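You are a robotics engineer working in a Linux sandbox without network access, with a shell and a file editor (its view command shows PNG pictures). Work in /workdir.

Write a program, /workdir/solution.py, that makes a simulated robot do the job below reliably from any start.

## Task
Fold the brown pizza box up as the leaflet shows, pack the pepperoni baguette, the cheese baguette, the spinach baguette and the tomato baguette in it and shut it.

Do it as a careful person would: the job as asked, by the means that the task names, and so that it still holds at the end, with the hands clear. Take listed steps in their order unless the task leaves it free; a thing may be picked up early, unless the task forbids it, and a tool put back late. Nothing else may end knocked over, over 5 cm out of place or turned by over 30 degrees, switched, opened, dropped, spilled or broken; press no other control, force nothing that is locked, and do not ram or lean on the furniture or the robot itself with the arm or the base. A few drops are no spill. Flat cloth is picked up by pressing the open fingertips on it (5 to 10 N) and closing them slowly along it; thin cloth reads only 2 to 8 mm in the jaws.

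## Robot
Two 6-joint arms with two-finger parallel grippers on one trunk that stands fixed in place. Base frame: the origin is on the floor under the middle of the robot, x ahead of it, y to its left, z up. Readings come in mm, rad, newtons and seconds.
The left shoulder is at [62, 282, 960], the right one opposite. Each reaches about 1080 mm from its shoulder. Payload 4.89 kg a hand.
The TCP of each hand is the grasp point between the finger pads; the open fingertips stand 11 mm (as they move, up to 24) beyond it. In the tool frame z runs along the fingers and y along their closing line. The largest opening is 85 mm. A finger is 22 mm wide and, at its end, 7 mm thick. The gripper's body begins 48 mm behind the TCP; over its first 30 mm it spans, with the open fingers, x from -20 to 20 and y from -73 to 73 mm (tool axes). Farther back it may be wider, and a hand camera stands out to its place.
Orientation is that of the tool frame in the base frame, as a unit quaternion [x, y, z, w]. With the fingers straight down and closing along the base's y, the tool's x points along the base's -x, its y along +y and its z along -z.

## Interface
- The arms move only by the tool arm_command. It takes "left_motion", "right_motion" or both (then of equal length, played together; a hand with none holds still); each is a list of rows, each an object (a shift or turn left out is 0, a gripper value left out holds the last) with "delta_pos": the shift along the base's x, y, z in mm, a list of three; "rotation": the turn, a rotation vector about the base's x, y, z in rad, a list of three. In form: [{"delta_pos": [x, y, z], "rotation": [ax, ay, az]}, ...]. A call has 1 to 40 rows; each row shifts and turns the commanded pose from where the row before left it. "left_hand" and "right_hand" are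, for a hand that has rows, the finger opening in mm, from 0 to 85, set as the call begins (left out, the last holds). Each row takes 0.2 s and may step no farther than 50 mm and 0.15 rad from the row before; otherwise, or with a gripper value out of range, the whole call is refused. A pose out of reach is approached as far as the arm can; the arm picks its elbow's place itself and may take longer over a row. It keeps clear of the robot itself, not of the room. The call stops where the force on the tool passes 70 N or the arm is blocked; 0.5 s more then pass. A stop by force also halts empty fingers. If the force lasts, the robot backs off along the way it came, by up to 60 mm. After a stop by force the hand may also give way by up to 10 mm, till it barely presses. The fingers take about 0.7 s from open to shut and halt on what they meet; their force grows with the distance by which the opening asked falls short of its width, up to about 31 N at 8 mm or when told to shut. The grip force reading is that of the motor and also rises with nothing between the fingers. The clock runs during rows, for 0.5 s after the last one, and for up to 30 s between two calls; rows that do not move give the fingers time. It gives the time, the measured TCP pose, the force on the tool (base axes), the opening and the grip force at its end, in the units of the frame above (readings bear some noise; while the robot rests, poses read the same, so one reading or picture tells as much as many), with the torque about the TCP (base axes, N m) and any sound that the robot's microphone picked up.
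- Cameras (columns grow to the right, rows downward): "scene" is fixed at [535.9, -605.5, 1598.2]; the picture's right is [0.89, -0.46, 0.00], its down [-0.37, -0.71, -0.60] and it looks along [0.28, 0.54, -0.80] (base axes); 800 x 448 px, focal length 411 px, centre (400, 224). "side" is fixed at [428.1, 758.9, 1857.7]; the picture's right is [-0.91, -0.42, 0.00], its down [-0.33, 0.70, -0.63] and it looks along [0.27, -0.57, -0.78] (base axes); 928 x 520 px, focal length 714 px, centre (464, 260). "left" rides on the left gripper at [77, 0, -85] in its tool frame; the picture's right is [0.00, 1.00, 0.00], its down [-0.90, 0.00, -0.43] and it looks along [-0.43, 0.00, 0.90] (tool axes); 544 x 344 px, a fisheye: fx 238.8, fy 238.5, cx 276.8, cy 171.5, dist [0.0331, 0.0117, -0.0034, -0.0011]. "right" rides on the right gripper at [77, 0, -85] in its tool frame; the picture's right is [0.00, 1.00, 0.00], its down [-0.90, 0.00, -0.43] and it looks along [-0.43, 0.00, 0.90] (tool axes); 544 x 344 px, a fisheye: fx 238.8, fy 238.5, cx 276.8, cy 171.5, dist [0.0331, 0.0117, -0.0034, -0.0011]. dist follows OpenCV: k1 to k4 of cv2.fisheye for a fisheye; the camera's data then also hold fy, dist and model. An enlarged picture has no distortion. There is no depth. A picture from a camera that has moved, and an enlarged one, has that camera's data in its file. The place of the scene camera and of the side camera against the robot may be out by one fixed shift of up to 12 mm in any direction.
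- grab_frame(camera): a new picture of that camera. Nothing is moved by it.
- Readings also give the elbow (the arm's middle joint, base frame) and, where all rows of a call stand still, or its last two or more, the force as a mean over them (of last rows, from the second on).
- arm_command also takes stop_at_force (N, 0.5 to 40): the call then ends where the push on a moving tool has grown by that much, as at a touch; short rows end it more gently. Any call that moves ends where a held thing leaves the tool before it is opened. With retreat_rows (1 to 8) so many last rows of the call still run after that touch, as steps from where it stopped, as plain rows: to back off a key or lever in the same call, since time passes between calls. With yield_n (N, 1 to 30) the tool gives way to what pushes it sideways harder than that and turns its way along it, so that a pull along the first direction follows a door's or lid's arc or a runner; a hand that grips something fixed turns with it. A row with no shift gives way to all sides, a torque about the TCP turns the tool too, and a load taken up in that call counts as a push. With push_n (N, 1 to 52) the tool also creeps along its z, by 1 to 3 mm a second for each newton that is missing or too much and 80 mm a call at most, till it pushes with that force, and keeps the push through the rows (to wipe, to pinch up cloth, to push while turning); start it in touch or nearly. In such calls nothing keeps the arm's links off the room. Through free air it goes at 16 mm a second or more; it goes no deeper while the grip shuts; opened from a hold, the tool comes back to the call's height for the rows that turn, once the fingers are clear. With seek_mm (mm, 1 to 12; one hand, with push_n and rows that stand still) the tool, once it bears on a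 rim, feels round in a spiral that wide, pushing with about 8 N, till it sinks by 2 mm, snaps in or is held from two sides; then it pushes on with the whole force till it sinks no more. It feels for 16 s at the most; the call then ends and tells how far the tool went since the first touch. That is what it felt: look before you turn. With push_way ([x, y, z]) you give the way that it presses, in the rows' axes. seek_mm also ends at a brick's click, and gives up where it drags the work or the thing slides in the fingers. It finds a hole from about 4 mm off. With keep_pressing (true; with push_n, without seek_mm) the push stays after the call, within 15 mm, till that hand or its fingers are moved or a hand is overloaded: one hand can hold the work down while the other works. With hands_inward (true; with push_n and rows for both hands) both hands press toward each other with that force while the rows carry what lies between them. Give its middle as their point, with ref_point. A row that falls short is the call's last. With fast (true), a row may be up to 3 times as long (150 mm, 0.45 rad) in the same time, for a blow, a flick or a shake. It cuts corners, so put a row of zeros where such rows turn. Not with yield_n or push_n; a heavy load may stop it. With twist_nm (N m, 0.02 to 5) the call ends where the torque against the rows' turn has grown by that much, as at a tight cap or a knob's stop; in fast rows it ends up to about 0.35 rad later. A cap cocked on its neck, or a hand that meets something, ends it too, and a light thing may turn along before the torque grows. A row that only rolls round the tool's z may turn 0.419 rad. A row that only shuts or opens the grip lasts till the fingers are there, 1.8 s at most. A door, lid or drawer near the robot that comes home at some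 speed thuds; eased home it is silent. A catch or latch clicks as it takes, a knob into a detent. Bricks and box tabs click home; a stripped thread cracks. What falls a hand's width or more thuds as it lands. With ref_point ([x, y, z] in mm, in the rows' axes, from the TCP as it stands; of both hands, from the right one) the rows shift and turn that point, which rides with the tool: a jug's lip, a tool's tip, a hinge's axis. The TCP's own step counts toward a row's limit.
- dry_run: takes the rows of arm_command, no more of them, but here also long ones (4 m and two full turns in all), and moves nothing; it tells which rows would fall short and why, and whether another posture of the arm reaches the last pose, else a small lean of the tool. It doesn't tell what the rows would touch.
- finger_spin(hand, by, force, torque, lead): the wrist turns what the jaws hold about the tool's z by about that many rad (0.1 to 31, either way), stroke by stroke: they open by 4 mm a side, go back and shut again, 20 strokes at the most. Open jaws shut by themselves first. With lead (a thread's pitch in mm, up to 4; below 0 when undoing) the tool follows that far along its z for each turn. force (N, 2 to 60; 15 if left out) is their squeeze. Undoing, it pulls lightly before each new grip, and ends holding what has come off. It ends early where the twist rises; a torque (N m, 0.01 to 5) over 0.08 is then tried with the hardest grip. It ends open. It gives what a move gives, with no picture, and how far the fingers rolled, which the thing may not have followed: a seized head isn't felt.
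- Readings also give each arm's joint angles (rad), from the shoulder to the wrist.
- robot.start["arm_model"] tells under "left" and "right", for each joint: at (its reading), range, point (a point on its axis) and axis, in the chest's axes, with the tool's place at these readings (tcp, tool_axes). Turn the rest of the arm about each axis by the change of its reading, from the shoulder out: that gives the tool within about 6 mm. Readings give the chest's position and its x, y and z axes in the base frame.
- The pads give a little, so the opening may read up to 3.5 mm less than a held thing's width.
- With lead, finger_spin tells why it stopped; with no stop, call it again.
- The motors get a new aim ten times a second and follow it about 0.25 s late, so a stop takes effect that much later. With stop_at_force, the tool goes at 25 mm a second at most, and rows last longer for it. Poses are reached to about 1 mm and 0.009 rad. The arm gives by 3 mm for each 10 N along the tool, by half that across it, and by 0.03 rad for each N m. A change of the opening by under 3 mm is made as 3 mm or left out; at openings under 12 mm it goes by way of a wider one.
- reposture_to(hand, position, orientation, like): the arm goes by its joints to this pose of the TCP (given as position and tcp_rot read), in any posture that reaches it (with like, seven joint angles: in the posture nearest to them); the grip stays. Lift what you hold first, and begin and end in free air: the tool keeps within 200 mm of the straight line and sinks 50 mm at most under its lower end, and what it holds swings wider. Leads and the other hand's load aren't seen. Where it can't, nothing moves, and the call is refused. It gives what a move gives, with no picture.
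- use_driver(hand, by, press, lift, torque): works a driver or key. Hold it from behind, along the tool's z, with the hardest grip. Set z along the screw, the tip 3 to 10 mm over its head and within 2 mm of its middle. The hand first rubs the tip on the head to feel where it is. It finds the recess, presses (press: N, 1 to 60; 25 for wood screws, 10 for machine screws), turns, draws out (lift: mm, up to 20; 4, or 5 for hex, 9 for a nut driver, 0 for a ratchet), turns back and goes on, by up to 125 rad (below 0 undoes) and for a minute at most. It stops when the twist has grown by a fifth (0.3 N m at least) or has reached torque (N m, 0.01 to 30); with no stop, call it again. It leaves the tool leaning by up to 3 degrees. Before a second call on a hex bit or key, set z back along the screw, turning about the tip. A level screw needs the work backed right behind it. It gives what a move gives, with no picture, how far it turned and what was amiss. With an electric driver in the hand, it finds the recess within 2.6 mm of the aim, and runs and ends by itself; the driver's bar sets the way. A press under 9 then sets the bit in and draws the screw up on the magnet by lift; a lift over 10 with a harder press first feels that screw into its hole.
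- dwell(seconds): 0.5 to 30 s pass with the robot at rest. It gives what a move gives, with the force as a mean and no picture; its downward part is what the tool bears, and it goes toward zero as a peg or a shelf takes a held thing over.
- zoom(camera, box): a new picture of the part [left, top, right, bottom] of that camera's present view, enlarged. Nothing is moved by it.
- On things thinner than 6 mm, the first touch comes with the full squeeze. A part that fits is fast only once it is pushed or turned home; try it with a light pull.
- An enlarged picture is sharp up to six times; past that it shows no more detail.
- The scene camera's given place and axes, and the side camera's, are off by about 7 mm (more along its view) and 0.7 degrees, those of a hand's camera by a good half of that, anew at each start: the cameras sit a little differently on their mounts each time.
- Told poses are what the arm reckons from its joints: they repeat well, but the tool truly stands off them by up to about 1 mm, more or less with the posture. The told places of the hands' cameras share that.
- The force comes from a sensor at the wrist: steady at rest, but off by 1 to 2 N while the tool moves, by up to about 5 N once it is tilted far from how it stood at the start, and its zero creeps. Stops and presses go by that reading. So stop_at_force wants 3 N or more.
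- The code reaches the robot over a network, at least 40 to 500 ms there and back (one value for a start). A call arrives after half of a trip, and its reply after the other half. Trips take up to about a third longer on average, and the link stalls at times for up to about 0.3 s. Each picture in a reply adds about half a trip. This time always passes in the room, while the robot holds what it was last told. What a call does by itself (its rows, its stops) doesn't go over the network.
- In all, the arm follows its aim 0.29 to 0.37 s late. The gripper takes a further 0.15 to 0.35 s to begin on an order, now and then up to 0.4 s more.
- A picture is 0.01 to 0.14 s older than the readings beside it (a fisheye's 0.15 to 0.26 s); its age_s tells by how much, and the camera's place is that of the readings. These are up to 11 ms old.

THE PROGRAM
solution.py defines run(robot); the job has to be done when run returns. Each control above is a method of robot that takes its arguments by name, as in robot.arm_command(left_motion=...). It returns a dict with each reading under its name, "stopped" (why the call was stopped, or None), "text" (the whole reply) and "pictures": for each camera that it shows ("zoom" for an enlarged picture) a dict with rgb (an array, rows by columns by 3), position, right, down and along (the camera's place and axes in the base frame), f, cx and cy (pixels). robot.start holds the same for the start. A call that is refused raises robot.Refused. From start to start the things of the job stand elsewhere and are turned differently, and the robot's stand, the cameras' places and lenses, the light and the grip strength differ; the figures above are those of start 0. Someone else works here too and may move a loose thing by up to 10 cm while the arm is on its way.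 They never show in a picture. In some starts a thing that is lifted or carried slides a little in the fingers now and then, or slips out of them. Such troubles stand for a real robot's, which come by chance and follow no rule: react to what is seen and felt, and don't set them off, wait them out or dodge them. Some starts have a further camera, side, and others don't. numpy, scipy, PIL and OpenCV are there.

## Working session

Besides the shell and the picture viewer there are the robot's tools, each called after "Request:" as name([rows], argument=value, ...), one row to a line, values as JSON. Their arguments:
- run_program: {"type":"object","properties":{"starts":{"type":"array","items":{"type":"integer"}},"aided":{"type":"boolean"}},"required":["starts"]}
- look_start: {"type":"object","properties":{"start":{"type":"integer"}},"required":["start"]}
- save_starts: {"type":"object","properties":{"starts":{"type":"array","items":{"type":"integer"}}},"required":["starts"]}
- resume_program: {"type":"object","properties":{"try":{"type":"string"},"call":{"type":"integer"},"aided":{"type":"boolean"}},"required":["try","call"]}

Start 0 reads:
t: 0.0
left_position: [542.9, 292.1, 1007.1]
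left_tcp_rot: [0.0, 1.0, 0.0, 0.0]
left_force: [0.0, 0.0, 0.0]
left_ft_torque: [0.0, 0.0, 0.0]
left_opening: 85.1
left_finger_force: 0.0
left_joint angles: [-0.012, 0.031, 0.0, 1.894, 1.925, 1.571, -0.012]
left_elbow: [73.0, 413.1, 1385.1]
right_position: [534.3, -169.9, 1044.0]
right_tcp_rot: [0.0, 1.0, 0.0, 0.001]
right_force: [0.0, 0.0, 0.0]
right_ft_torque: [0.0, 0.0, 0.0]
right_opening: 85.1
right_finger_force: 0.1
right_joint angles: [0.234, 0.093, 0.0, 1.73, 1.824, 1.571, 0.234]
right_elbow: [97.0, -404.0, 1382.9]
chest position: [-0.1, 0.0, 959.8]
chest axes: [[1.0, 0.0, 0.0], [0.0, 1.0, 0.0], [0.0, 0.0, 1.0]]
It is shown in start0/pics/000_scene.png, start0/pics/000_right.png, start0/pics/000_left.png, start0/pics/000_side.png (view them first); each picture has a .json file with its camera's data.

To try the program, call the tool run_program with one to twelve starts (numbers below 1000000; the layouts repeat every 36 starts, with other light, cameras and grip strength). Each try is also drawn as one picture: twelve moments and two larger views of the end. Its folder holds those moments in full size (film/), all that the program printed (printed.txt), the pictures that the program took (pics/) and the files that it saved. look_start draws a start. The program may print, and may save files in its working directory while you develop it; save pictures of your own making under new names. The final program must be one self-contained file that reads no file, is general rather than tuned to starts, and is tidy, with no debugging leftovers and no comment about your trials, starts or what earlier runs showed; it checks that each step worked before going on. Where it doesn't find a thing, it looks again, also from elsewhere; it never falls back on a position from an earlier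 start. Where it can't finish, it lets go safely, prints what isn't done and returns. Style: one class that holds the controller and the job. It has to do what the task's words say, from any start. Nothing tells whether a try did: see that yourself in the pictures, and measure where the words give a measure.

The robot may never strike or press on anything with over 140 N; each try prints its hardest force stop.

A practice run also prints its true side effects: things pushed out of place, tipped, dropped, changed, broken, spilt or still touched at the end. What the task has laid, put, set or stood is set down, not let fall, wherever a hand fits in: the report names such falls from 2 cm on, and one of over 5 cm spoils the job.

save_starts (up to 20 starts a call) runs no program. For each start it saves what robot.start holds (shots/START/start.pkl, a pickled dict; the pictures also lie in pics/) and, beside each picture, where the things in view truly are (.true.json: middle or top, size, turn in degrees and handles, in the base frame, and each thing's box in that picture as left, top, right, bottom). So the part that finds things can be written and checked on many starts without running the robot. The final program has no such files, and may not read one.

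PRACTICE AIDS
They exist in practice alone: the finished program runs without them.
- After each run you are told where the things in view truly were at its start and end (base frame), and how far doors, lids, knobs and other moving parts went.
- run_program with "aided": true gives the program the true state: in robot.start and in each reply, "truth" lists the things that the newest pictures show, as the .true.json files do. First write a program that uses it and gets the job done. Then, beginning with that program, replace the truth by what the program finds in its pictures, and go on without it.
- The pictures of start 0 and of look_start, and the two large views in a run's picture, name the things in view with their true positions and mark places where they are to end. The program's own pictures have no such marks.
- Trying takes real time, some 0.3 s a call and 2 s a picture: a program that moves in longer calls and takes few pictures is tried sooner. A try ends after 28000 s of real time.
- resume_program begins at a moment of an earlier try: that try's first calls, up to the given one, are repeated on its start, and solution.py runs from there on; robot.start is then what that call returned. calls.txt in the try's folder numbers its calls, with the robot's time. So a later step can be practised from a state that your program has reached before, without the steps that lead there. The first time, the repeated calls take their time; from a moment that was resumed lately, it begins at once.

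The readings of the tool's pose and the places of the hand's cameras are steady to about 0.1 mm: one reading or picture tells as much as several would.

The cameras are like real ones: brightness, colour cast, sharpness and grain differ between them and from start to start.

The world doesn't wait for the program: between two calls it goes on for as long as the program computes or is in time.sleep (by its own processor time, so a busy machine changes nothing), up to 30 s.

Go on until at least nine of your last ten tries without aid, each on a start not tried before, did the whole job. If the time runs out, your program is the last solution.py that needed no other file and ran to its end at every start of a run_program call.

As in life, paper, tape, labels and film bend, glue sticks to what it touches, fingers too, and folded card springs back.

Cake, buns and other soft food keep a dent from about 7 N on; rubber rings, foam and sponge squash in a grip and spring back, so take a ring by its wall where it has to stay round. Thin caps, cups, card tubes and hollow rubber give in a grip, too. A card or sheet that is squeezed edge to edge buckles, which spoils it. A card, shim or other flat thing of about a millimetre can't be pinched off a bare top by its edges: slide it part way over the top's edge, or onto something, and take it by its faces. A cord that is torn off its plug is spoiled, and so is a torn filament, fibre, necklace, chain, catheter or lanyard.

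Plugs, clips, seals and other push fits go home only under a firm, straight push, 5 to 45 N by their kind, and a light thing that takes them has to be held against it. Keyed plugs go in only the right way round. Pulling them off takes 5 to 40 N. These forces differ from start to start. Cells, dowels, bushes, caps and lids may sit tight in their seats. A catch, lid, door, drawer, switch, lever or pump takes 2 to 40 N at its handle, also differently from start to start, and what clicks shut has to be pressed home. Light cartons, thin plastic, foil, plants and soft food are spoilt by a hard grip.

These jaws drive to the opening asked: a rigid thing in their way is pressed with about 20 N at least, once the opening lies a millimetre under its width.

```bash
cd /workdir; ls -laR . | head -60; for f in start0/pics/*.json; do echo $f; cat $f; echo; done; nproc; free -g; python3 -c "import sys; print(sys.version)"; pip list 2>/dev/null
```

```text
.:
total 16
drwxr-xr-x  4 agent agent 4096 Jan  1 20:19 .
drwxr-xr-x 22 root  root  4096 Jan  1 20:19 ..
drwxr-xr-x  2 agent agent 4096 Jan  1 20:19 pics
drwxr-xr-x  3 agent agent 4096 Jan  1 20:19 start0

./pics:
total 8
drwxr-xr-x 2 agent agent 4096 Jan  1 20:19 .
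drwxr-xr-x 4 agent agent 4096 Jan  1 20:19 ..

./start0:
total 12
drwxr-xr-x 3 agent agent 4096 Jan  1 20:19 .
drwxr-xr-x 4 agent agent 4096 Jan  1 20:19 ..
drwxr-xr-x 2 agent agent 4096 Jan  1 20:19 pics

./start0/pics:
total 1744
drwxr-xr-x 2 agent agent   4096 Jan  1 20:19 .
drwxr-xr-x 3 agent agent   4096 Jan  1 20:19 ..
-rw-r--r-- 1 agent agent    268 Jan  1  1970 000_left.json
-rw-r--r-- 1 agent agent 285832 Jan  1  1970 000_left.png
-rw-r--r-- 1 agent agent    270 Jan  1  1970 000_right.json
-rw-r--r-- 1 agent agent 259905 Jan  1  1970 000_right.png
-rw-r--r-- 1 agent agent    197 Jan  1  1970 000_scene.json
-rw-r--r-- 1 agent agent 552359 Jan  1  1970 000_scene.png
-rw-r--r-- 1 agent agent    197 Jan  1  1970 000_side.json
-rw-r--r-- 1 agent agent 655659 Jan  1  1970 000_side.png
start0/pics/000_left.json
{"position": [466.3, 291.9, 1092.7], "right": [0.0003, 1.0, 0.0001], "down": [0.902, -0.0003, 0.4318], "along": [0.4318, -0.0001, -0.902], "f": 238.8, "cx": 276.8, "cy": 171.5, "fy": 238.5, "dist": [0.0331, 0.0117, -0.0034, -0.0011], "model": "fisheye", "age_s": 0.23}
start0/pics/000_right.json
{"position": [458.0, -170.7, 1128.7], "right": [0.0003, 1.0, -0.0], "down": [0.9016, -0.0002, 0.4326], "along": [0.4326, -0.0001, -0.9016], "f": 238.8, "cx": 276.8, "cy": 171.5, "fy": 238.5, "dist": [0.0331, 0.0117, -0.0034, -0.0011], "model": "fisheye", "age_s": 0.208}
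start0/pics/000_scene.json
{"position": [535.9, -605.5, 1598.2], "right": [0.8866, -0.4626, 0.0], "down": [-0.3685, -0.7063, -0.6044], "along": [0.2796, 0.5358, -0.7967], "f": 410.6, "cx": 400.0, "cy": 224.0, "age_s": 0.051}
start0/pics/000_side.json
{"position": [428.1, 758.9, 1857.7], "right": [-0.9064, -0.4225, 0.0], "down": [-0.3284, 0.7047, -0.6289], "along": [0.2657, -0.5701, -0.7775], "f": 714.3, "cx": 464.0, "cy": 260.0, "age_s": 0.095}
2
               total        used        free      shared  buff/cache   available
Mem:               3           0           3           0           0           3
Swap:              0           0           0
3.13.15 (main, Aug  5 2026, 12:25:43) [GCC 15.3.0]
```

View /workdir/start0/pics/000_scene.png

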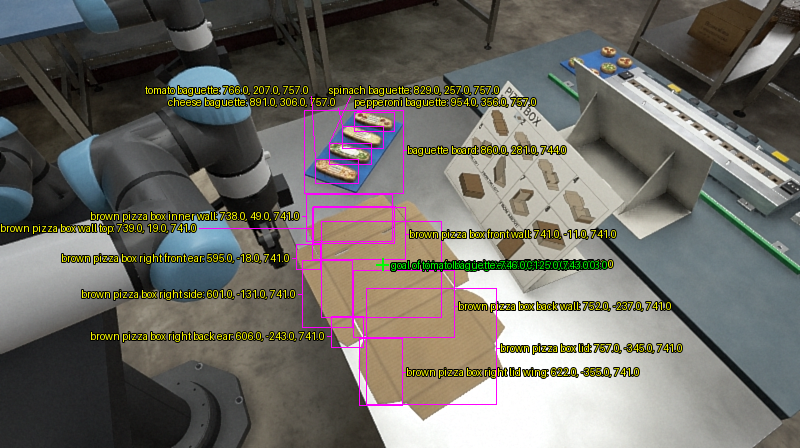

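View /workdir/start0/pics/000_side.png

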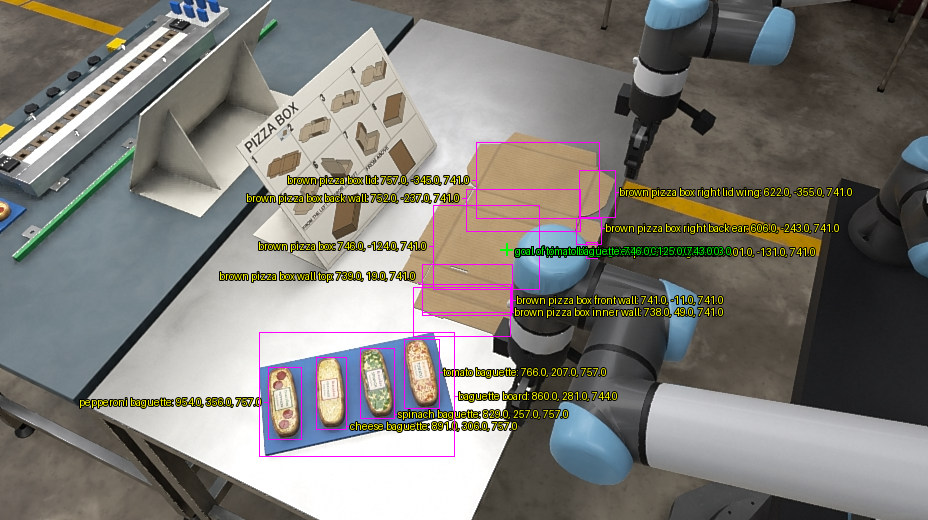

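View /workdir/start0/pics/000_left.png

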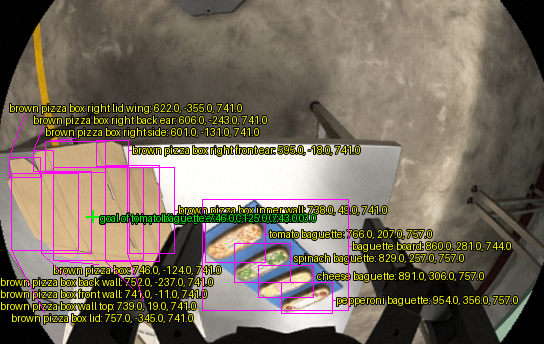

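View /workdir/start0/pics/000_right.png

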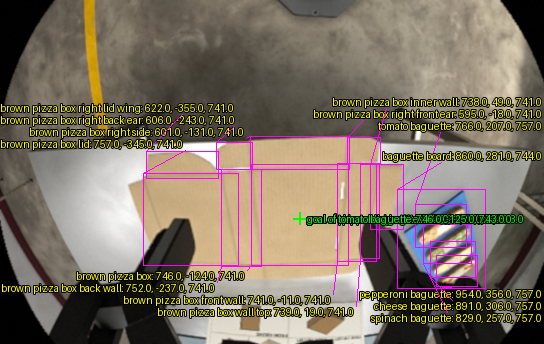

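Request:
save_starts(starts=[0,1,2,3,4,5,6,7,8,9,10,11,12,13,14,15,16,17])

```text
shots/0: start.pkl, pics/000_scene.true.json, pics/000_right.true.json, pics/000_left.true.json, pics/000_side.true.json
shots/1: start.pkl, pics/000_scene.true.json, pics/000_right.true.json, pics/000_left.true.json, pics/000_side.true.json
shots/2: start.pkl, pics/000_scene.true.json, pics/000_right.true.json, pics/000_left.true.json, pics/000_side.true.json
shots/3: start.pkl, pics/000_scene.true.json, pics/000_right.true.json, pics/000_left.true.json, pics/000_side.true.json
shots/4: start.pkl, pics/000_scene.true.json, pics/000_right.true.json, pics/000_left.true.json, pics/000_side.true.json
shots/5: start.pkl, pics/000_scene.true.json, pics/000_right.true.json, pics/000_left.true.json, pics/000_side.true.json
shots/6: start.pkl, pics/000_scene.true.json, pics/000_right.true.json, pics/000_left.true.json, pics/000_side.true.json
shots/7: start.pkl, pics/000_scene.true.json, pics/000_right.true.json, pics/000_left.true.json, pics/000_side.true.json
shots/8: start.pkl, pics/000_scene.true.json, pics/000_right.true.json, pics/000_left.true.json, pics/000_side.true.json
shots/9: start.pkl, pics/000_scene.true.json, pics/000_right.true.json, pics/000_left.true.json, pics/000_side.true.json
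shots/10: start.pkl, pics/000_scene.true.json, pics/000_right.true.json, pics/000_left.true.json, pics/000_side.true.json
shots/11: start.pkl, pics/000_scene.true.json, pics/000_right.true.json, pics/000_left.true.json, pics/000_side.true.json
shots/12: start.pkl, pics/000_scene.true.json, pics/000_right.true.json, pics/000_left.true.json, pics/000_side.true.json
shots/13: start.pkl, pics/000_scene.true.json, pics/000_right.true.json, pics/000_left.true.json, pics/000_side.true.json
shots/14: start.pkl, pics/000_scene.true.json, pics/000_right.true.json, pics/000_left.true.json, pics/000_side.true.json
shots/15: start.pkl, pics/000_scene.true.json, pics/000_right.true.json, pics/000_left.true.json, pics/000_side.true.json
shots/16: start.pkl, pics/000_scene.true.json, pics/000_right.true.json, pics/000_left.true.json, pics/000_side.true.json
shots/17: start.pkl, pics/000_scene.true.json, pics/000_right.true.json, pics/000_left.true.json, pics/000_side.true.json
```

Request:
save_starts(starts=[18,19,20,21,22,23,24,25,26,27,28,29,30,31,32,33,34,35])

```text
shots/18: start.pkl, pics/000_scene.true.json, pics/000_right.true.json, pics/000_left.true.json, pics/000_side.true.json
shots/19: start.pkl, pics/000_scene.true.json, pics/000_right.true.json, pics/000_left.true.json, pics/000_side.true.json
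shots/20: start.pkl, pics/000_scene.true.json, pics/000_right.true.json, pics/000_left.true.json, pics/000_side.true.json
shots/21: start.pkl, pics/000_scene.true.json, pics/000_right.true.json, pics/000_left.true.json, pics/000_side.true.json
shots/22: start.pkl, pics/000_scene.true.json, pics/000_right.true.json, pics/000_left.true.json, pics/000_side.true.json
shots/23: start.pkl, pics/000_scene.true.json, pics/000_right.true.json, pics/000_left.true.json, pics/000_side.true.json
shots/24: start.pkl, pics/000_scene.true.json, pics/000_right.true.json, pics/000_left.true.json, pics/000_side.true.json
shots/25: start.pkl, pics/000_scene.true.json, pics/000_right.true.json, pics/000_left.true.json, pics/000_side.true.json
shots/26: start.pkl, pics/000_scene.true.json, pics/000_right.true.json, pics/000_left.true.json, pics/000_side.true.json
shots/27: start.pkl, pics/000_scene.true.json, pics/000_right.true.json, pics/000_left.true.json, pics/000_side.true.json
shots/28: start.pkl, pics/000_scene.true.json, pics/000_right.true.json, pics/000_left.true.json, pics/000_side.true.json
shots/29: start.pkl, pics/000_scene.true.json, pics/000_right.true.json, pics/000_left.true.json, pics/000_side.true.json
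shots/30: start.pkl, pics/000_scene.true.json, pics/000_right.true.json, pics/000_left.true.json, pics/000_side.true.json
shots/31: start.pkl, pics/000_scene.true.json, pics/000_right.true.json, pics/000_left.true.json, pics/000_side.true.json
shots/32: start.pkl, pics/000_scene.true.json, pics/000_right.true.json, pics/000_left.true.json, pics/000_side.true.json
shots/33: start.pkl, pics/000_scene.true.json, pics/000_right.true.json, pics/000_left.true.json, pics/000_side.true.json
shots/34: start.pkl, pics/000_scene.true.json, pics/000_right.true.json, pics/000_left.true.json, pics/000_side.true.json
shots/35: start.pkl, pics/000_scene.true.json, pics/000_right.true.json, pics/000_left.true.json, pics/000_side.true.json
```

```bash
cd /workdir; ls shots/0 shots/0/pics; cat shots/0/pics/000_scene.true.json; echo; python3 -c "
import pickle
s=pickle.load(open('shots/0/start.pkl','rb'))
for k,v in s.items():
    if k=='pictures':
        for c,p in v.items(): print(c,{a:(b if a!='rgb' else b.shape) for a,b in p.items()})
    else: print(k,v)
"
```

```text
shots/0:
pics
start.pkl

shots/0/pics:
000_left.json
000_left.png
000_left.true.json
000_right.json
000_right.png
000_right.true.json
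000_scene.json
000_scene.png
000_scene.true.json
000_side.json
000_side.png
000_side.true.json
{"time_s": 0.0, "things": [{"name": "brown pizza box", "centre": [746.0, -124.0, 741.0], "size": [238.0, 173.0, 3.0], "yaw": -177.0, "tilt": 0, "foot_top_z": [740.0, 743.0], "box": [321, 221, 441, 317]}, {"name": "pepperoni baguette", "centre": [954.0, 356.0, 757.0], "size": [130.0, 46.0, 19.0], "yaw": 130.0, "tilt": 0, "foot_top_z": [748.0, 767.0], "box": [354, 112, 394, 131]}, {"name": "brown pizza box inside", "top": [746.0, -125.0, 743.0], "size": [211.0, 136.0], "yaw": -177.0}, {"name": "cheese baguette", "centre": [891.0, 306.0, 757.0], "size": [130.0, 46.0, 19.0], "yaw": 125.0, "tilt": 0, "foot_top_z": [748.0, 767.0], "box": [342, 126, 383, 148]}, {"name": "spinach baguette", "centre": [829.0, 257.0, 757.0], "size": [130.0, 46.0, 19.0], "yaw": 129.0, "tilt": 0, "foot_top_z": [748.0, 767.0], "box": [329, 143, 371, 164]}, {"name": "tomato baguette", "centre": [766.0, 207.0, 757.0], "size": [130.0, 46.0, 19.0], "yaw": 127.0, "tilt": 0, "foot_top_z": [748.0, 767.0], "box": [315, 159, 358, 183]}, {"name": "brown pizza box right side", "centre": [601.0, -131.0, 741.0], "moves": "turns", "axis": [-0.05, 1.0, 0.0], "pivot": [627.0, -130.0, 741.0], "now": 0.0, "shut_open": [90.0, 0.0], "box": [302, 260, 352, 327]}, {"name": "brown pizza box right back ear", "centre": [606.0, -243.0, 741.0], "handles": [[612.0, -266.0, 741.0]], "moves": "turns", "axis": [-1.0, -0.05, 0.0], "pivot": [604.0, -214.0, 741.0], "now": 0.0, "shut_open": [90.0, 0.0], "box": [331, 316, 363, 347]}, {"name": "brown pizza box right front ear", "centre": [595.0, -18.0, 741.0], "handles": [[599.0, 4.0, 741.0]], "moves": "turns", "axis": [1.0, 0.05, 0.0], "pivot": [596.0, -48.0, 741.0], "now": -0.0, "shut_open":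 [90.0, 0.0], "box": [296, 244, 320, 269]}, {"name": "brown pizza box right lid wing", "centre": [622.0, -355.0, 741.0], "handles": [[607.0, -368.0, 741.0]], "moves": "turns", "axis": [-0.05, 1.0, 0.0], "pivot": [643.0, -350.0, 741.0], "now": 0.0, "shut_open": [90.0, 0.0], "box": [359, 338, 402, 405]}, {"name": "brown pizza box back wall", "centre": [752.0, -237.0, 741.0], "moves": "turns", "axis": [-1.0, -0.05, 0.0], "pivot": [751.0, -210.0, 741.0], "now": -0.0, "shut_open": [90.0, 0.0], "box": [353, 270, 454, 337]}, {"name": "brown pizza box front wall", "centre": [741.0, -11.0, 741.0], "moves": "turns", "axis": [1.0, 0.05, 0.0], "pivot": [742.0, -37.0, 741.0], "now": -0.0, "shut_open": [90.0, 0.0], "box": [312, 207, 405, 259]}, {"name": "brown pizza box inner wall", "centre": [738.0, 49.0, 741.0], "handles": [[737.0, 67.0, 741.0]], "moves": "turns", "axis": [1.0, 0.05, 0.0], "pivot": [739.0, 23.0, 741.0], "now": -0.0, "shut_open": [90.0, 0.0], "box": [306, 194, 392, 241]}, {"name": "brown pizza box wall top", "centre": [739.0, 19.0, 741.0], "moves": "turns", "axis": [1.0, 0.05, 0.0], "pivot": [739.0, 16.0, 741.0], "now": -0.0, "shut_open": [90.0, 0.0], "box": [313, 206, 394, 243]}, {"name": "baguette board", "centre": [860.0, 281.0, 744.0], "size": [170.0, 320.0, 8.0], "yaw": 128.0, "tilt": 0, "foot_top_z": [740.0, 748.0], "box": [304, 110, 403, 193]}, {"name": "brown pizza box lid", "centre": [757.0, -345.0, 741.0], "moves": "turns", "axis": [-1.0, -0.05, 0.0], "pivot": [753.0, -263.0, 741.0], "now": 0.0, "shut_open": [90.0, 0.0], "box": [366, 288, 496, 404]}]}
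stopped None
text t: 0.0
left_position: [542.9, 292.1, 1007.1]
left_tcp_rot: [0.0, 1.0, 0.0, 0.0]
left_force: [0.0, 0.0, 0.0]
left_ft_torque: [0.0, 0.0, 0.0]
left_opening: 85.1
left_finger_force: 0.0
left_joint angles: [-0.012, 0.031, 0.0, 1.894, 1.925, 1.571, -0.012]
left_elbow: [73.0, 413.1, 1385.1]
right_position: [534.3, -169.9, 1044.0]
right_tcp_rot: [0.0, 1.0, 0.0, 0.001]
right_force: [0.0, 0.0, 0.0]
right_ft_torque: [0.0, 0.0, 0.0]
right_opening: 85.1
right_finger_force: 0.1
right_joint angles: [0.234, 0.093, 0.0, 1.73, 1.824, 1.571, 0.234]
right_elbow: [97.0, -404.0, 1382.9]
chest position: [-0.1, 0.0, 959.8]
chest axes: [[1.0, 0.0, 0.0], [0.0, 1.0, 0.0], [0.0, 0.0, 1.0]]
t 0.0
left_position [542.9, 292.1, 1007.1]
left_tcp_rot [0.0, 1.0, 0.0, 0.0]
left_force [0.0, 0.0, 0.0]
left_ft_torque [0.0, 0.0, 0.0]
left_opening 85.1
left_finger_force 0.0
left_joint angles [-0.012, 0.031, 0.0, 1.894, 1.925, 1.571, -0.012]
left_elbow [73.0, 413.1, 1385.1]
right_position [534.3, -169.9, 1044.0]
right_tcp_rot [0.0, 1.0, 0.0, 0.001]
right_force [0.0, 0.0, 0.0]
right_ft_torque [0.0, 0.0, 0.0]
right_opening 85.1
right_finger_force 0.1
right_joint angles [0.234, 0.093, 0.0, 1.73, 1.824, 1.571, 0.234]
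right_elbow [97.0, -404.0, 1382.9]
chest position [-0.1, 0.0, 959.8]
chest axes [[1.0, 0.0, 0.0], [0.0, 1.0, 0.0], [0.0, 0.0, 1.0]]
scene {'position': array([ 535.9, -605.5, 1598.2]), 'right': array([ 0.8866, -0.4626,  0.    ]), 'down': array([-0.3685, -0.7063, -0.6044]), 'along': array([ 0.2796,  0.5358, -0.7967]), 'f': 410.6, 'cx': 400.0, 'cy': 224.0, 'age_s': 0.051, 'rgb': (448, 800, 3)}
right {'position': array([ 458. , -170.7, 1128.7]), 'right': array([ 3.e-04,  1.e+00, -0.e+00]), 'down': array([ 9.016e-01, -2.000e-04,  4.326e-01]), 'along': array([ 4.326e-01, -1.000e-04, -9.016e-01]), 'f': 238.8, 'cx': 276.8, 'cy': 171.5, 'fy': 238.5, 'dist': array([ 0.0331,  0.0117, -0.0034, -0.0011]), 'model': 'fisheye', 'age_s': 0.208, 'rgb': (344, 544, 3)}
left {'position': array([ 466.3,  291.9, 1092.7]), 'right': array([3.e-04, 1.e+00, 1.e-04]), 'down': array([ 9.020e-01, -3.000e-04,  4.318e-01]), 'along': array([ 4.318e-01, -1.000e-04, -9.020e-01]), 'f': 238.8, 'cx': 276.8, 'cy': 171.5, 'fy': 238.5, 'dist': array([ 0.0331,  0.0117, -0.0034, -0.0011]), 'model': 'fisheye', 'age_s': 0.23, 'rgb': (344, 544, 3)}
side {'position': array([ 428.1,  758.9, 1857.7]), 'right': array([-0.9064, -0.4225,  0.    ]), 'down': array([-0.3284,  0.7047, -0.6289]), 'along': array([ 0.2657, -0.5701, -0.7775]), 'f': 714.3, 'cx': 464.0, 'cy': 260.0, 'age_s': 0.095, 'rgb': (520, 928, 3)}
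arm_model {'left': {'at': [-0.01274, 0.03124, 0.0, 1.89298, 1.92457, 1.57062, -0.01239], 'range': [[-2.96706, 2.96706], [-1.65806, 1.95477], [0.0, 0.0], [0.03491, 2.86234], [-1.15192, 4.76475], [-2.96706, 2.96706], [-3.05433, 3.05433]], 'point': [[60.0, 420.0, 0.0], [61.8, 282.0, 0.0], [61.8, 282.0, 0.0], [73.4, 413.2, 424.8], [441.1, 417.8, 289.1], [442.7, 290.8, 289.1], [542.8, 292.1, 189.2]], 'axis': [[0.0, 0.0, -1.0], [-0.0127, 0.9999, 0.0], [0.0, 0.0, 0.0], [-0.0127, 0.9999, 0.0], [0.0127, -0.9999, 0.0], [0.9999, 0.0127, 0.0004], [-0.0004, 0.0002, 1.0]], 'slides': [False, False, False, False, False, False, False], 'tcp': [542.8, 292.1, 47.1], 'tool_axes': [[-1.0, -0.0003, -0.0004], [-0.0003, 1.0, -0.0002], [0.0004, -0.0002, -1.0]]}, 'right': {'at': [0.23335, 0.09268, 0.0, 1.72945, 1.82317, 1.57132, 0.23318], 'range': [[-2.96706, 2.96706], [-1.65806, 1.95477], [0.0, 0.0], [0.03491, 2.86234], [-1.15192, 4.76475], [-2.96706, 2.96706], [-3.05433, 3.05433]], 'point': [[60.0, -420.0, 0.0], [28.1, -285.7, 0.0], [28.1, -285.7, 0.0], [96.6, -404.1, 423.2], [466.0, -316.3, 325.7], [436.7, -192.8, 325.7], [534.1, -169.7, 225.8]], 'axis': [[0.0, 0.0, 1.0], [-0.2312, 0.9729, 0.0], [0.0, 0.0, 0.0], [-0.2312, 0.9729, 0.0], [0.2312, -0.9729, 0.0], [-0.9729, -0.2312, -0.0012], [0.0013, -0.0002, -1.0]], 'slides': [False, False, False, False, False, False, False], 'tcp': [534.3, -169.7, 83.8], 'tool_axes': [[-1.0, -0.0002, -0.0013], [-0.0002, 1.0, -0.0002], [0.0013, -0.0002, -1.0]]}}
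```

```bash
cd /workdir; cat > summ.py <<'E'
import json,glob,pickle
for s in range(36):
    T={}
    for f in glob.glob(f'shots/{s}/pics/*.true.json'):
        for t in json.load(open(f))['things']: T[t['name']]=t
    st=pickle.load(open(f'shots/{s}/start.pkl','rb'))
    b=T['brown pizza box']
    print(s,list(st['pictures']),'box',b['centre'],b['size'],b['yaw'],'board',T['baguette board']['centre'],T['baguette board']['yaw'], 'chest',st['chest position'],st['chest axes'][0])
    print('    ',[ (n[:3],T[n+' baguette']['centre'],T[n+' baguette']['size'],T[n+' baguette']['yaw']) for n in ['pepperoni','cheese','spinach','tomato'] if n+' baguette' in T])
    print('    ',[k for k in T if 'pizza' not in k and 'baguette' not in k], st['left_position'],st['right_position'])
E
python3 summ.py
```

```text
0 ['scene', 'right', 'left', 'side'] box [746.0, -124.0, 741.0] [238.0, 173.0, 3.0] -177.0 board [860.0, 281.0, 744.0] 128.0 chest [-0.1, 0.0, 959.8] [1.0, 0.0, 0.0]
     [('pep', [954.0, 356.0, 757.0], [130.0, 46.0, 19.0], 130.0), ('che', [891.0, 306.0, 757.0], [130.0, 46.0, 19.0], 125.0), ('spi', [829.0, 257.0, 757.0], [130.0, 46.0, 19.0], 129.0), ('tom', [766.0, 207.0, 757.0], [130.0, 46.0, 19.0], 127.0)]
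     [] [542.9, 292.1, 1007.1] [534.3, -169.9, 1044.0]Traceback (most recent call last):
  File "/workdir/summ.py", line 8, in <module>
    print(s,list(st['pictures']),'box',b['centre'],b['size'],b['yaw'],'board',T['baguette board']['centre'],T['baguette board']['yaw'], 'chest',st['chest position'],st['chest axes'][0])
                                                                              ~^^^^^^^^^^^^^^^^^^
KeyError: 'baguette board'
```

View /workdir/shots/0/pics/000_side.png

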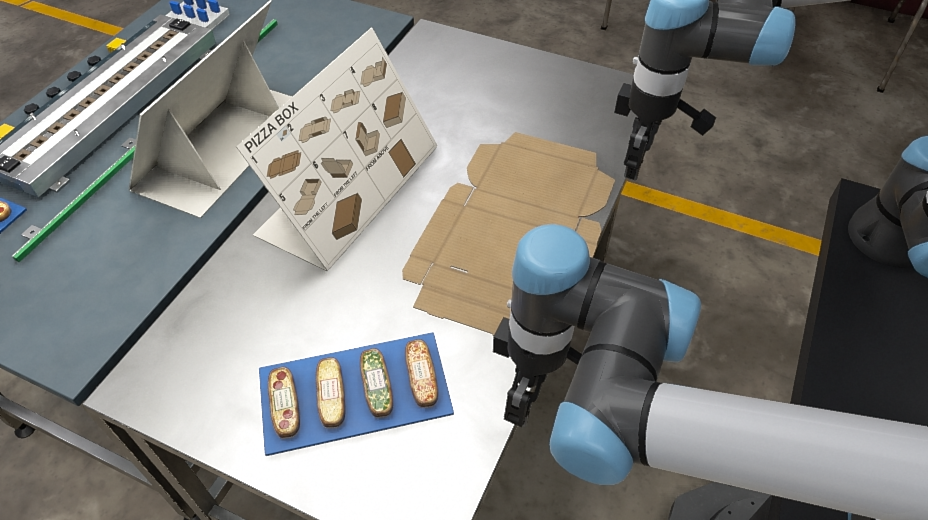

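```bash
cd /workdir; cat > summ.py <<'E'
import json,glob,pickle
for s in range(36):
    T={}
    for f in glob.glob(f'shots/{s}/pics/*.true.json'):
        for t in json.load(open(f))['things']: T[t['name']]=t
    st=pickle.load(open(f'shots/{s}/start.pkl','rb'))
    b=T['brown pizza box']
    bb=T.get('baguette board',{})
    I=lambda v:[int(x) for x in v] if v else None
    print(s,len(st['pictures']),'box',I(b['centre']),I(b['size']),int(b['yaw']),'board',I(bb.get('centre')),bb.get('yaw'), 'ch',st['chest position'][2], [(n[:1],I(T[n+' baguette']['centre']),int(T[n+' baguette']['yaw'])) for n in ['pepperoni','tomato'] if n+' baguette' in T], I(T['cheese baguette']['size']) if 'cheese baguette' in T else None,[k for k in T if 'pizza' not in k and 'baguette' not in k])
E
python3 summ.py
```

```text
0 4 box [746, -124, 741] [238, 173, 3] -177 board [860, 281, 744] 128.0 ch 959.8 [('p', [954, 356, 757], 130), ('t', [766, 207, 757], 127)] [130, 46, 19] []
1 4 box [699, -186, 741] [238, 173, 3] -160 board None None ch 959.9 [('p', [976, 142, 757], 34), ('t', [847, 345, 757], 31)] [130, 46, 19] []
2 4 box [769, -273, 741] [238, 173, 3] -144 board [743, 127, 744] 116.0 ch 959.9 [('p', [850, 180, 757], 118), ('t', [635, 74, 757], 115)] [130, 46, 19] []
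3 4 box [751, -99, 741] [238, 173, 3] 168 board [817, 289, 744] -174.0 ch 960.0 [('p', [805, 408, 757], -172), ('t', [829, 169, 757], -175)] [130, 46, 19] []
4 4 box [774, -271, 741] [238, 173, 3] 165 board [880, 164, 744] 108.0 ch 959.7 [('p', [994, 202, 757], 110), ('t', [766, 127, 757], 107)] [130, 46, 19] []
5 4 box [811, -95, 741] [238, 173, 3] -170 board [863, 234, 744] 61.0 ch 960.0 [('p', [969, 177, 757], 63), ('t', [758, 292, 757], 60)] [130, 46, 19] []
6 4 box [792, -128, 741] [238, 173, 3] -173 board [830, 286, 744] 133.0 ch 960.1 [('p', [918, 368, 757], 135), ('t', [743, 204, 757], 132)] [130, 46, 19] []
7 4 box [809, -248, 741] [238, 173, 3] -152 board [587, 114, 744] 135.0 ch 960.0 [('p', [672, 199, 757], 137), ('t', [502, 29, 757], 134)] [130, 46, 19] []
8 4 box [742, -119, 741] [238, 173, 3] 177 board [831, 294, 744] 128.0 ch 960.0 [('p', [926, 369, 757], 130), ('t', [737, 220, 757], 127)] [130, 46, 19] []
9 4 box [767, -220, 741] [238, 173, 3] -146 board [602, 110, 744] 126.0 ch 960.0 [('p', [699, 182, 757], 128), ('t', [505, 39, 757], 125)] [130, 46, 19] []
10 4 box [786, -150, 741] [238, 173, 3] -172 board [840, 285, 744] -51.0 ch 960.0 [('p', [747, 209, 757], -49), ('t', [933, 361, 757], -52)] [130, 46, 19] []
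11 4 box [784, -180, 741] [238, 173, 3] 166 board [805, 158, 744] -81.0 ch 959.9 [('p', [686, 139, 757], -79), ('t', [923, 177, 757], -82)] [130, 46, 19] []
12 4 box [770, -15, 741] [238, 173, 3] 171 board [743, 306, 744] 108.0 ch 959.9 [('p', [857, 343, 757], 110), ('t', [628, 269, 757], 107)] [130, 46, 19] []
13 4 box [770, -134, 741] [238, 173, 3] 170 board None None ch 960.0 [('p', [653, 269, 757], -115), ('t', [867, 160, 757], -118)] [130, 46, 19] []
14 4 box [713, -110, 741] [238, 173, 3] 172 board [777, 210, 744] -110.0 ch 960.1 [('p', [664, 251, 757], -108), ('t', [889, 168, 757], -111)] [130, 46, 19] []
15 4 box [730, -281, 741] [238, 173, 3] 152 board [762, 143, 744] 37.0 ch 960.1 [('p', [834, 46, 757], 39), ('t', [690, 239, 757], 36)] [130, 46, 19] []
16 4 box [782, -188, 741] [238, 173, 3] -142 board [516, 113, 744] 154.0 ch 960.2 [('p', [568, 221, 757], 156), ('t', [464, 5, 757], 153)] [130, 46, 19] []
17 4 box [718, -256, 741] [238, 173, 3] -164 board [715, 148, 744] 163.0 ch 960.0 [('p', [749, 262, 757], 165), ('t', [680, 33, 757], 162)] [130, 46, 19] []
18 4 box [725, -110, 741] [238, 173, 3] 148 board [730, 321, 744] -82.0 ch 960.1 [('p', [611, 305, 757], -80), ('t', [849, 336, 757], -83)] [130, 46, 19] []
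19 4 box [723, -277, 741] [238, 173, 3] -174 board [781, 151, 744] -19.0 ch 959.9 [('p', [742, 38, 757], -17), ('t', [819, 265, 757], -20)] [130, 46, 19] []
20 4 box [788, -227, 741] [238, 173, 3] 178 board None None ch 960.0 [('p', [995, 46, 757], 51), ('t', [813, 203, 757], 48)] [130, 46, 19] []
21 4 box [708, -230, 741] [238, 173, 3] 164 board [823, 162, 744] 74.0 ch 960.2 [('p', [939, 130, 757], 76), ('t', [708, 194, 757], 73)] [130, 46, 19] []
22 4 box [733, -357, 741] [238, 173, 3] 179 board None None ch 959.9 [('p', [986, 35, 757], 78), ('t', [753, 93, 757], 75)] [130, 46, 19] []
23 4 box [726, -190, 741] [238, 173, 3] 178 board None None ch 960.0 [('p', [1005, 347, 757], 146), ('t', [863, 153, 757], 143)] [130, 46, 19] []
24 4 box [751, -117, 741] [238, 173, 3] -176 board [779, 267, 744] -158.0 ch 960.2 [('p', [733, 378, 757], -156), ('t', [824, 156, 757], -159)] [130, 46, 19] []
25 4 box [781, -129, 741] [238, 173, 3] 180 board [912, 193, 744] -97.0 ch 960.0 [('p', [793, 208, 757], -95), ('t', [1031, 178, 757], -98)] [130, 46, 19] []
26 4 box [720, -238, 741] [238, 173, 3] -172 board [834, 245, 744] -84.0 ch 960.1 [('p', [715, 233, 757], -82), ('t', [954, 257, 757], -85)] [130, 46, 19] []
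27 4 box [818, -234, 741] [238, 173, 3] -167 board [643, 122, 744] 180.0 ch 960.0 [('p', [643, 242, 757], -178), ('t', [642, 2, 757], 179)] [130, 46, 19] []
28 4 box [737, -159, 741] [238, 173, 3] 178 board None None ch 960.1 [('p', [948, 113, 757], 85), ('t', [710, 143, 757], 82)] [130, 46, 19] []
29 4 box [757, -249, 741] [238, 173, 3] 180 board [770, 221, 744] -161.0 ch 960.0 [('p', [731, 335, 757], -159), ('t', [809, 107, 757], -162)] [130, 46, 19] []
30 4 box [774, -168, 741] [238, 173, 3] -166 board [776, 131, 744] -77.0 ch 960.1 [('p', [659, 104, 757], -75), ('t', [892, 158, 757], -78)] [130, 46, 19] []
31 4 box [793, -255, 741] [238, 173, 3] 148 board [843, 149, 744] 39.0 ch 960.0 [('p', [919, 56, 757], 41), ('t', [768, 242, 757], 38)] [130, 46, 19] []
32 4 box [794, -263, 741] [238, 173, 3] 180 board [861, 138, 744] -23.0 ch 959.9 [('p', [813, 28, 757], -21), ('t', [909, 248, 757], -24)] [130, 46, 19] []
33 4 box [700, -184, 741] [238, 173, 3] -160 board [696, 204, 744] 22.0 ch 960.0 [('p', [740, 93, 757], 24), ('t', [651, 316, 757], 21)] [130, 46, 19] []
34 4 box [806, -251, 741] [238, 173, 3] 179 board None None ch 960.1 [('p', [1076, 172, 757], 113), ('t', [852, 87, 757], 110)] [130, 46, 19] []
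35 4 box [766, -232, 741] [238, 173, 3] -168 board [848, 117, 744] -101.0 ch 960.0 [('p', [731, 140, 757], -99), ('t', [966, 93, 757], -102)] [130, 46, 19] []
```

```bash
cd /workdir; mkdir -p v; cat > mont.py <<'E'
import sys
from PIL import Image, ImageDraw
def mont(files,cols,w,out,labels=None):
    ims=[Image.open(f).convert('RGB') if isinstance(f,str) else f for f in files]
    h=int(ims[0].height*w/ims[0].width)
    rows=(len(ims)+cols-1)//cols
    M=Image.new('RGB',(cols*w,rows*h))
    for i,im in enumerate(ims):
        im=im.resize((w,h),Image.LANCZOS)
        ImageDraw.Draw(im).text((3,3),labels[i] if labels else str(files[i])[-30:],fill=(255,255,0))
        M.paste(im,((i%cols)*w,(i//cols)*h))
    M.save(out)
if __name__=='__main__':
    mont(sys.argv[4:],int(sys.argv[1]),int(sys.argv[2]),sys.argv[3])
E
python3 mont.py 3 600 v/a.png $(for i in 1 2 3 7 13 15 16 18 22; do echo shots/$i/pics/000_scene.png; done)
python3 mont.py 3 600 v/b.png $(for i in 1 2 3 7 13 15 16 18 22; do echo shots/$i/pics/000_side.png; done)
```

```text
(no output)
```

View /workdir/v/a.png

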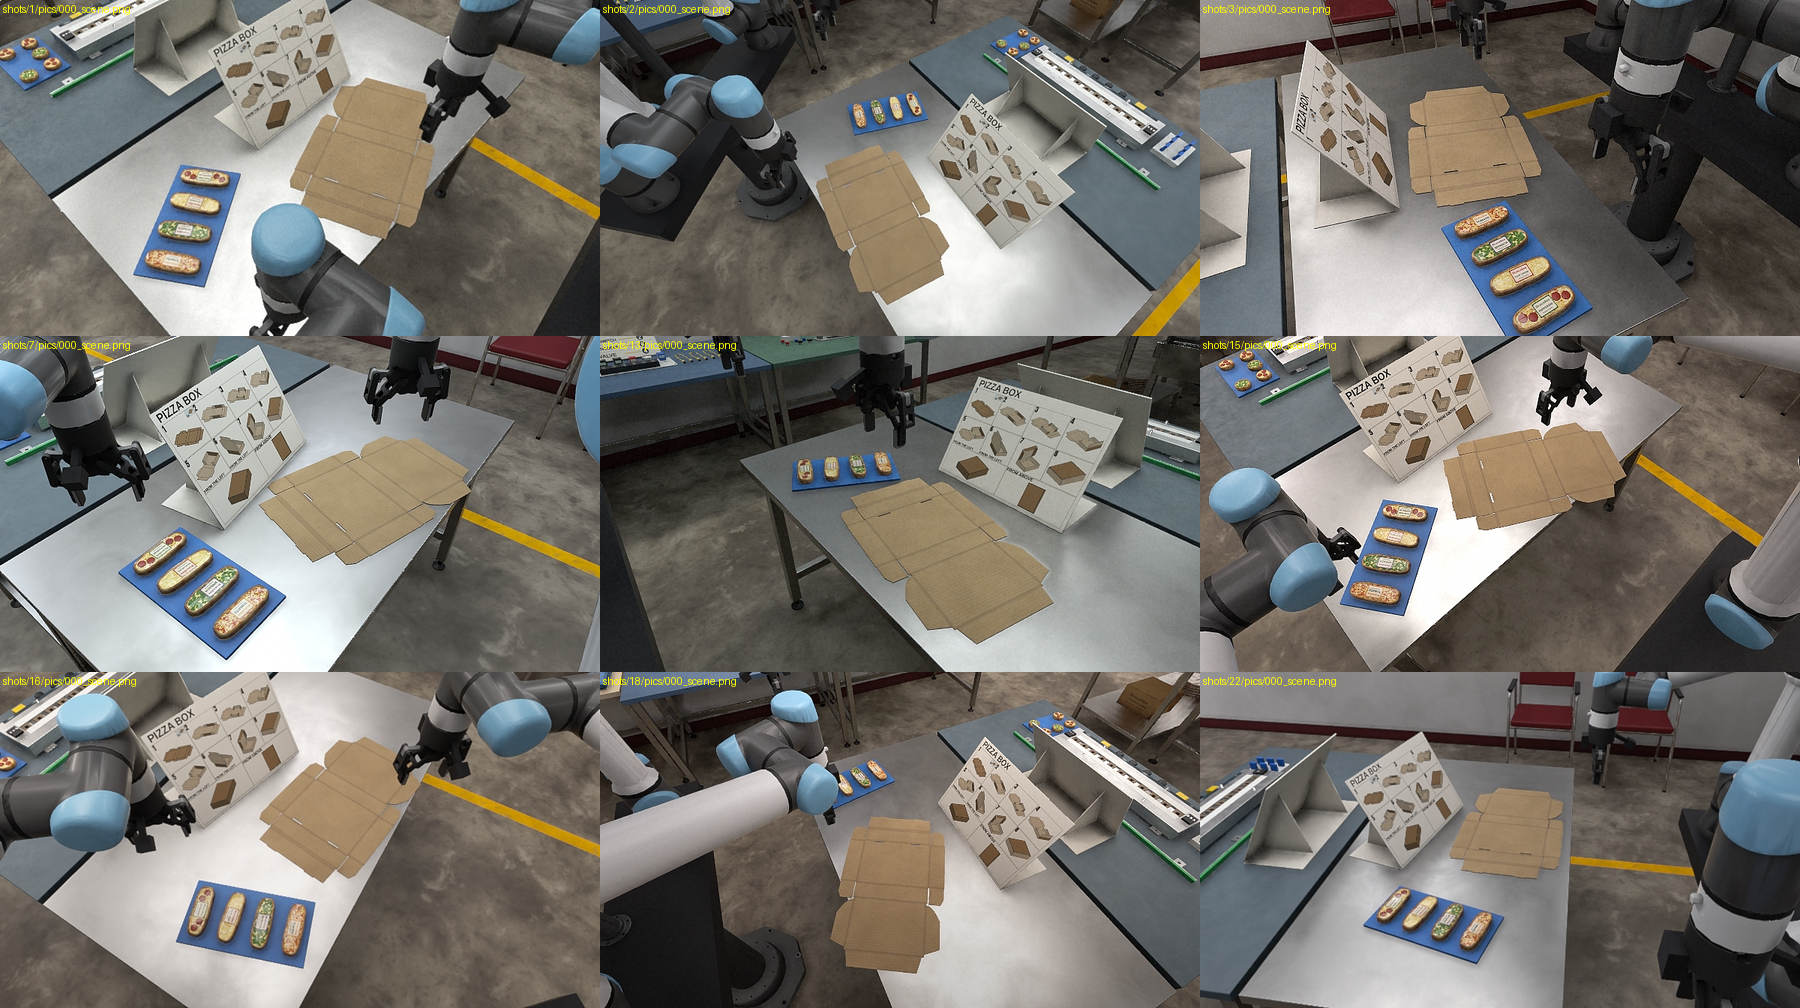

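View /workdir/v/b.png

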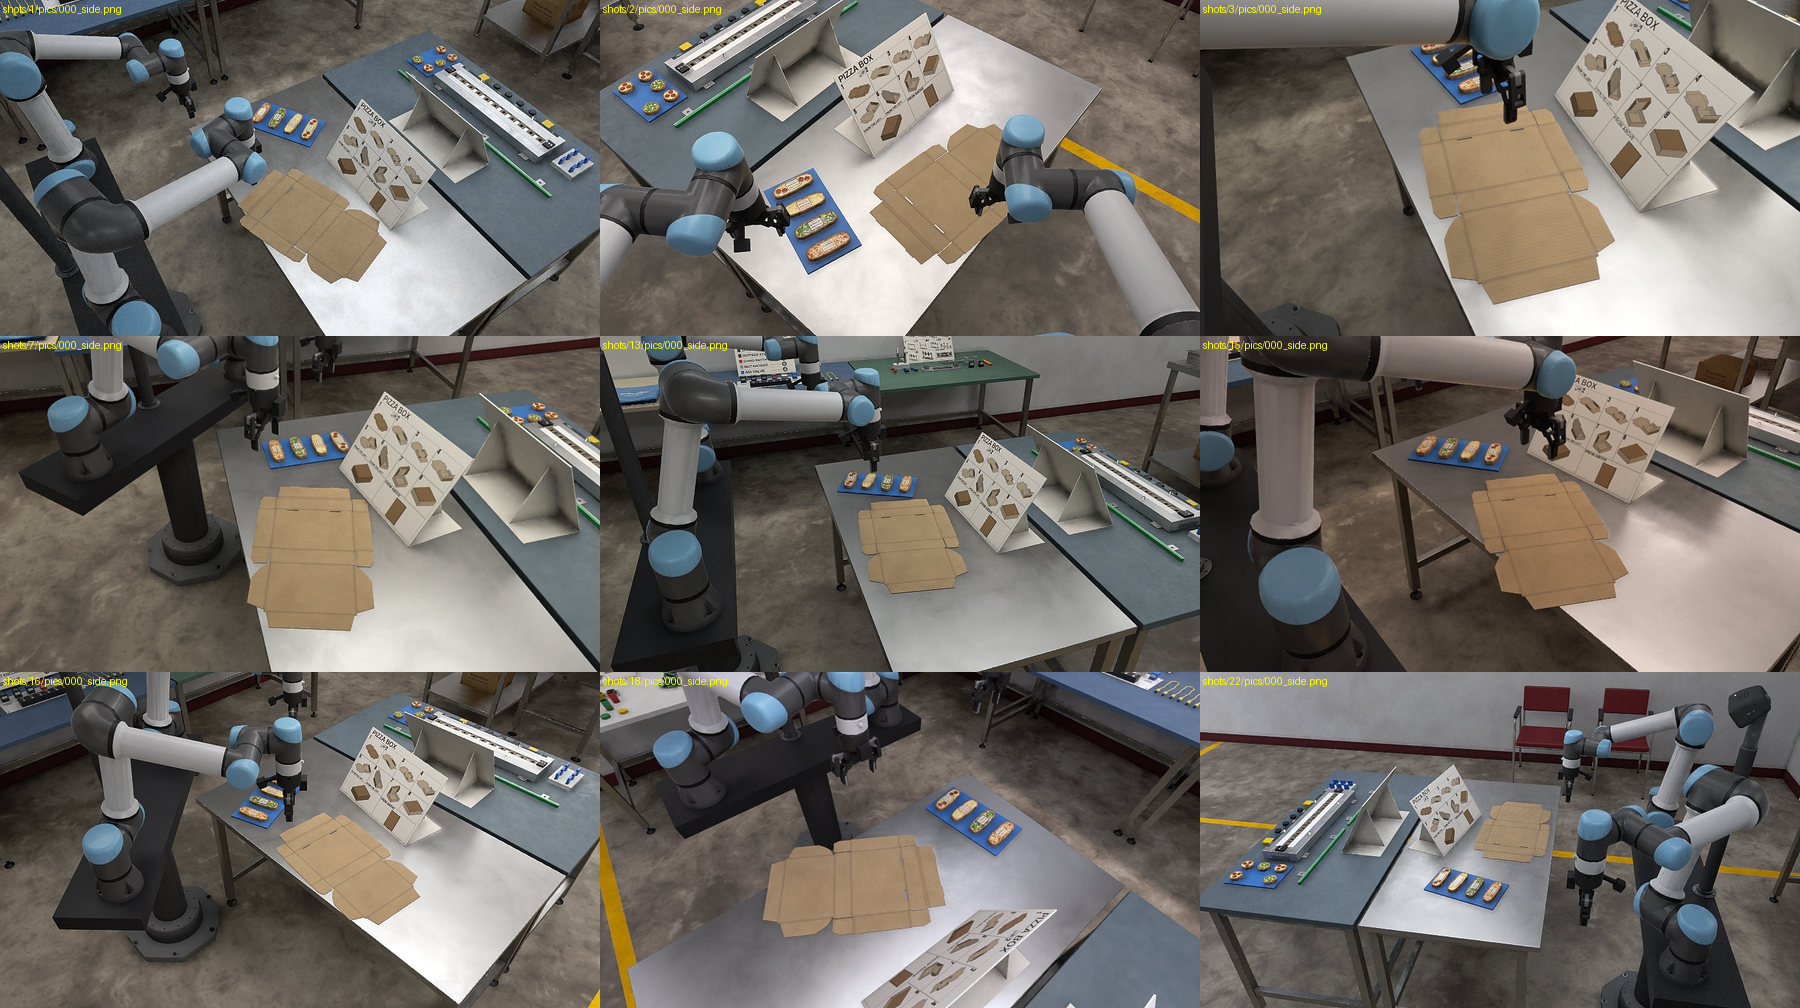

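```bash
cd /workdir; cat > solution.py <<'E'
import numpy as np
from PIL import Image
def run(robot):
    def z(cam, box, name):
        r = robot.zoom(camera=cam, box=box)
        p = r['pictures']['zoom']
        print(name, {k:(v if k!='rgb' else v.shape) for k,v in p.items()})
        Image.fromarray(p['rgb']).save(name+'.png')
    z('scene',[440,40,710,280],'leaf')
    z('scene',[470,60,590,150],'leaf1')
    z('scene',[560,80,690,170],'leaf2')
    z('scene',[455,110,575,200],'leaf3')
    z('scene',[550,130,680,220],'leaf4')
    z('scene',[300,170,620,430],'blank')
    print(robot.start['text'])
    print([a for a in dir(robot) if not a.startswith('_')])
E
```

```text
(no output)
```

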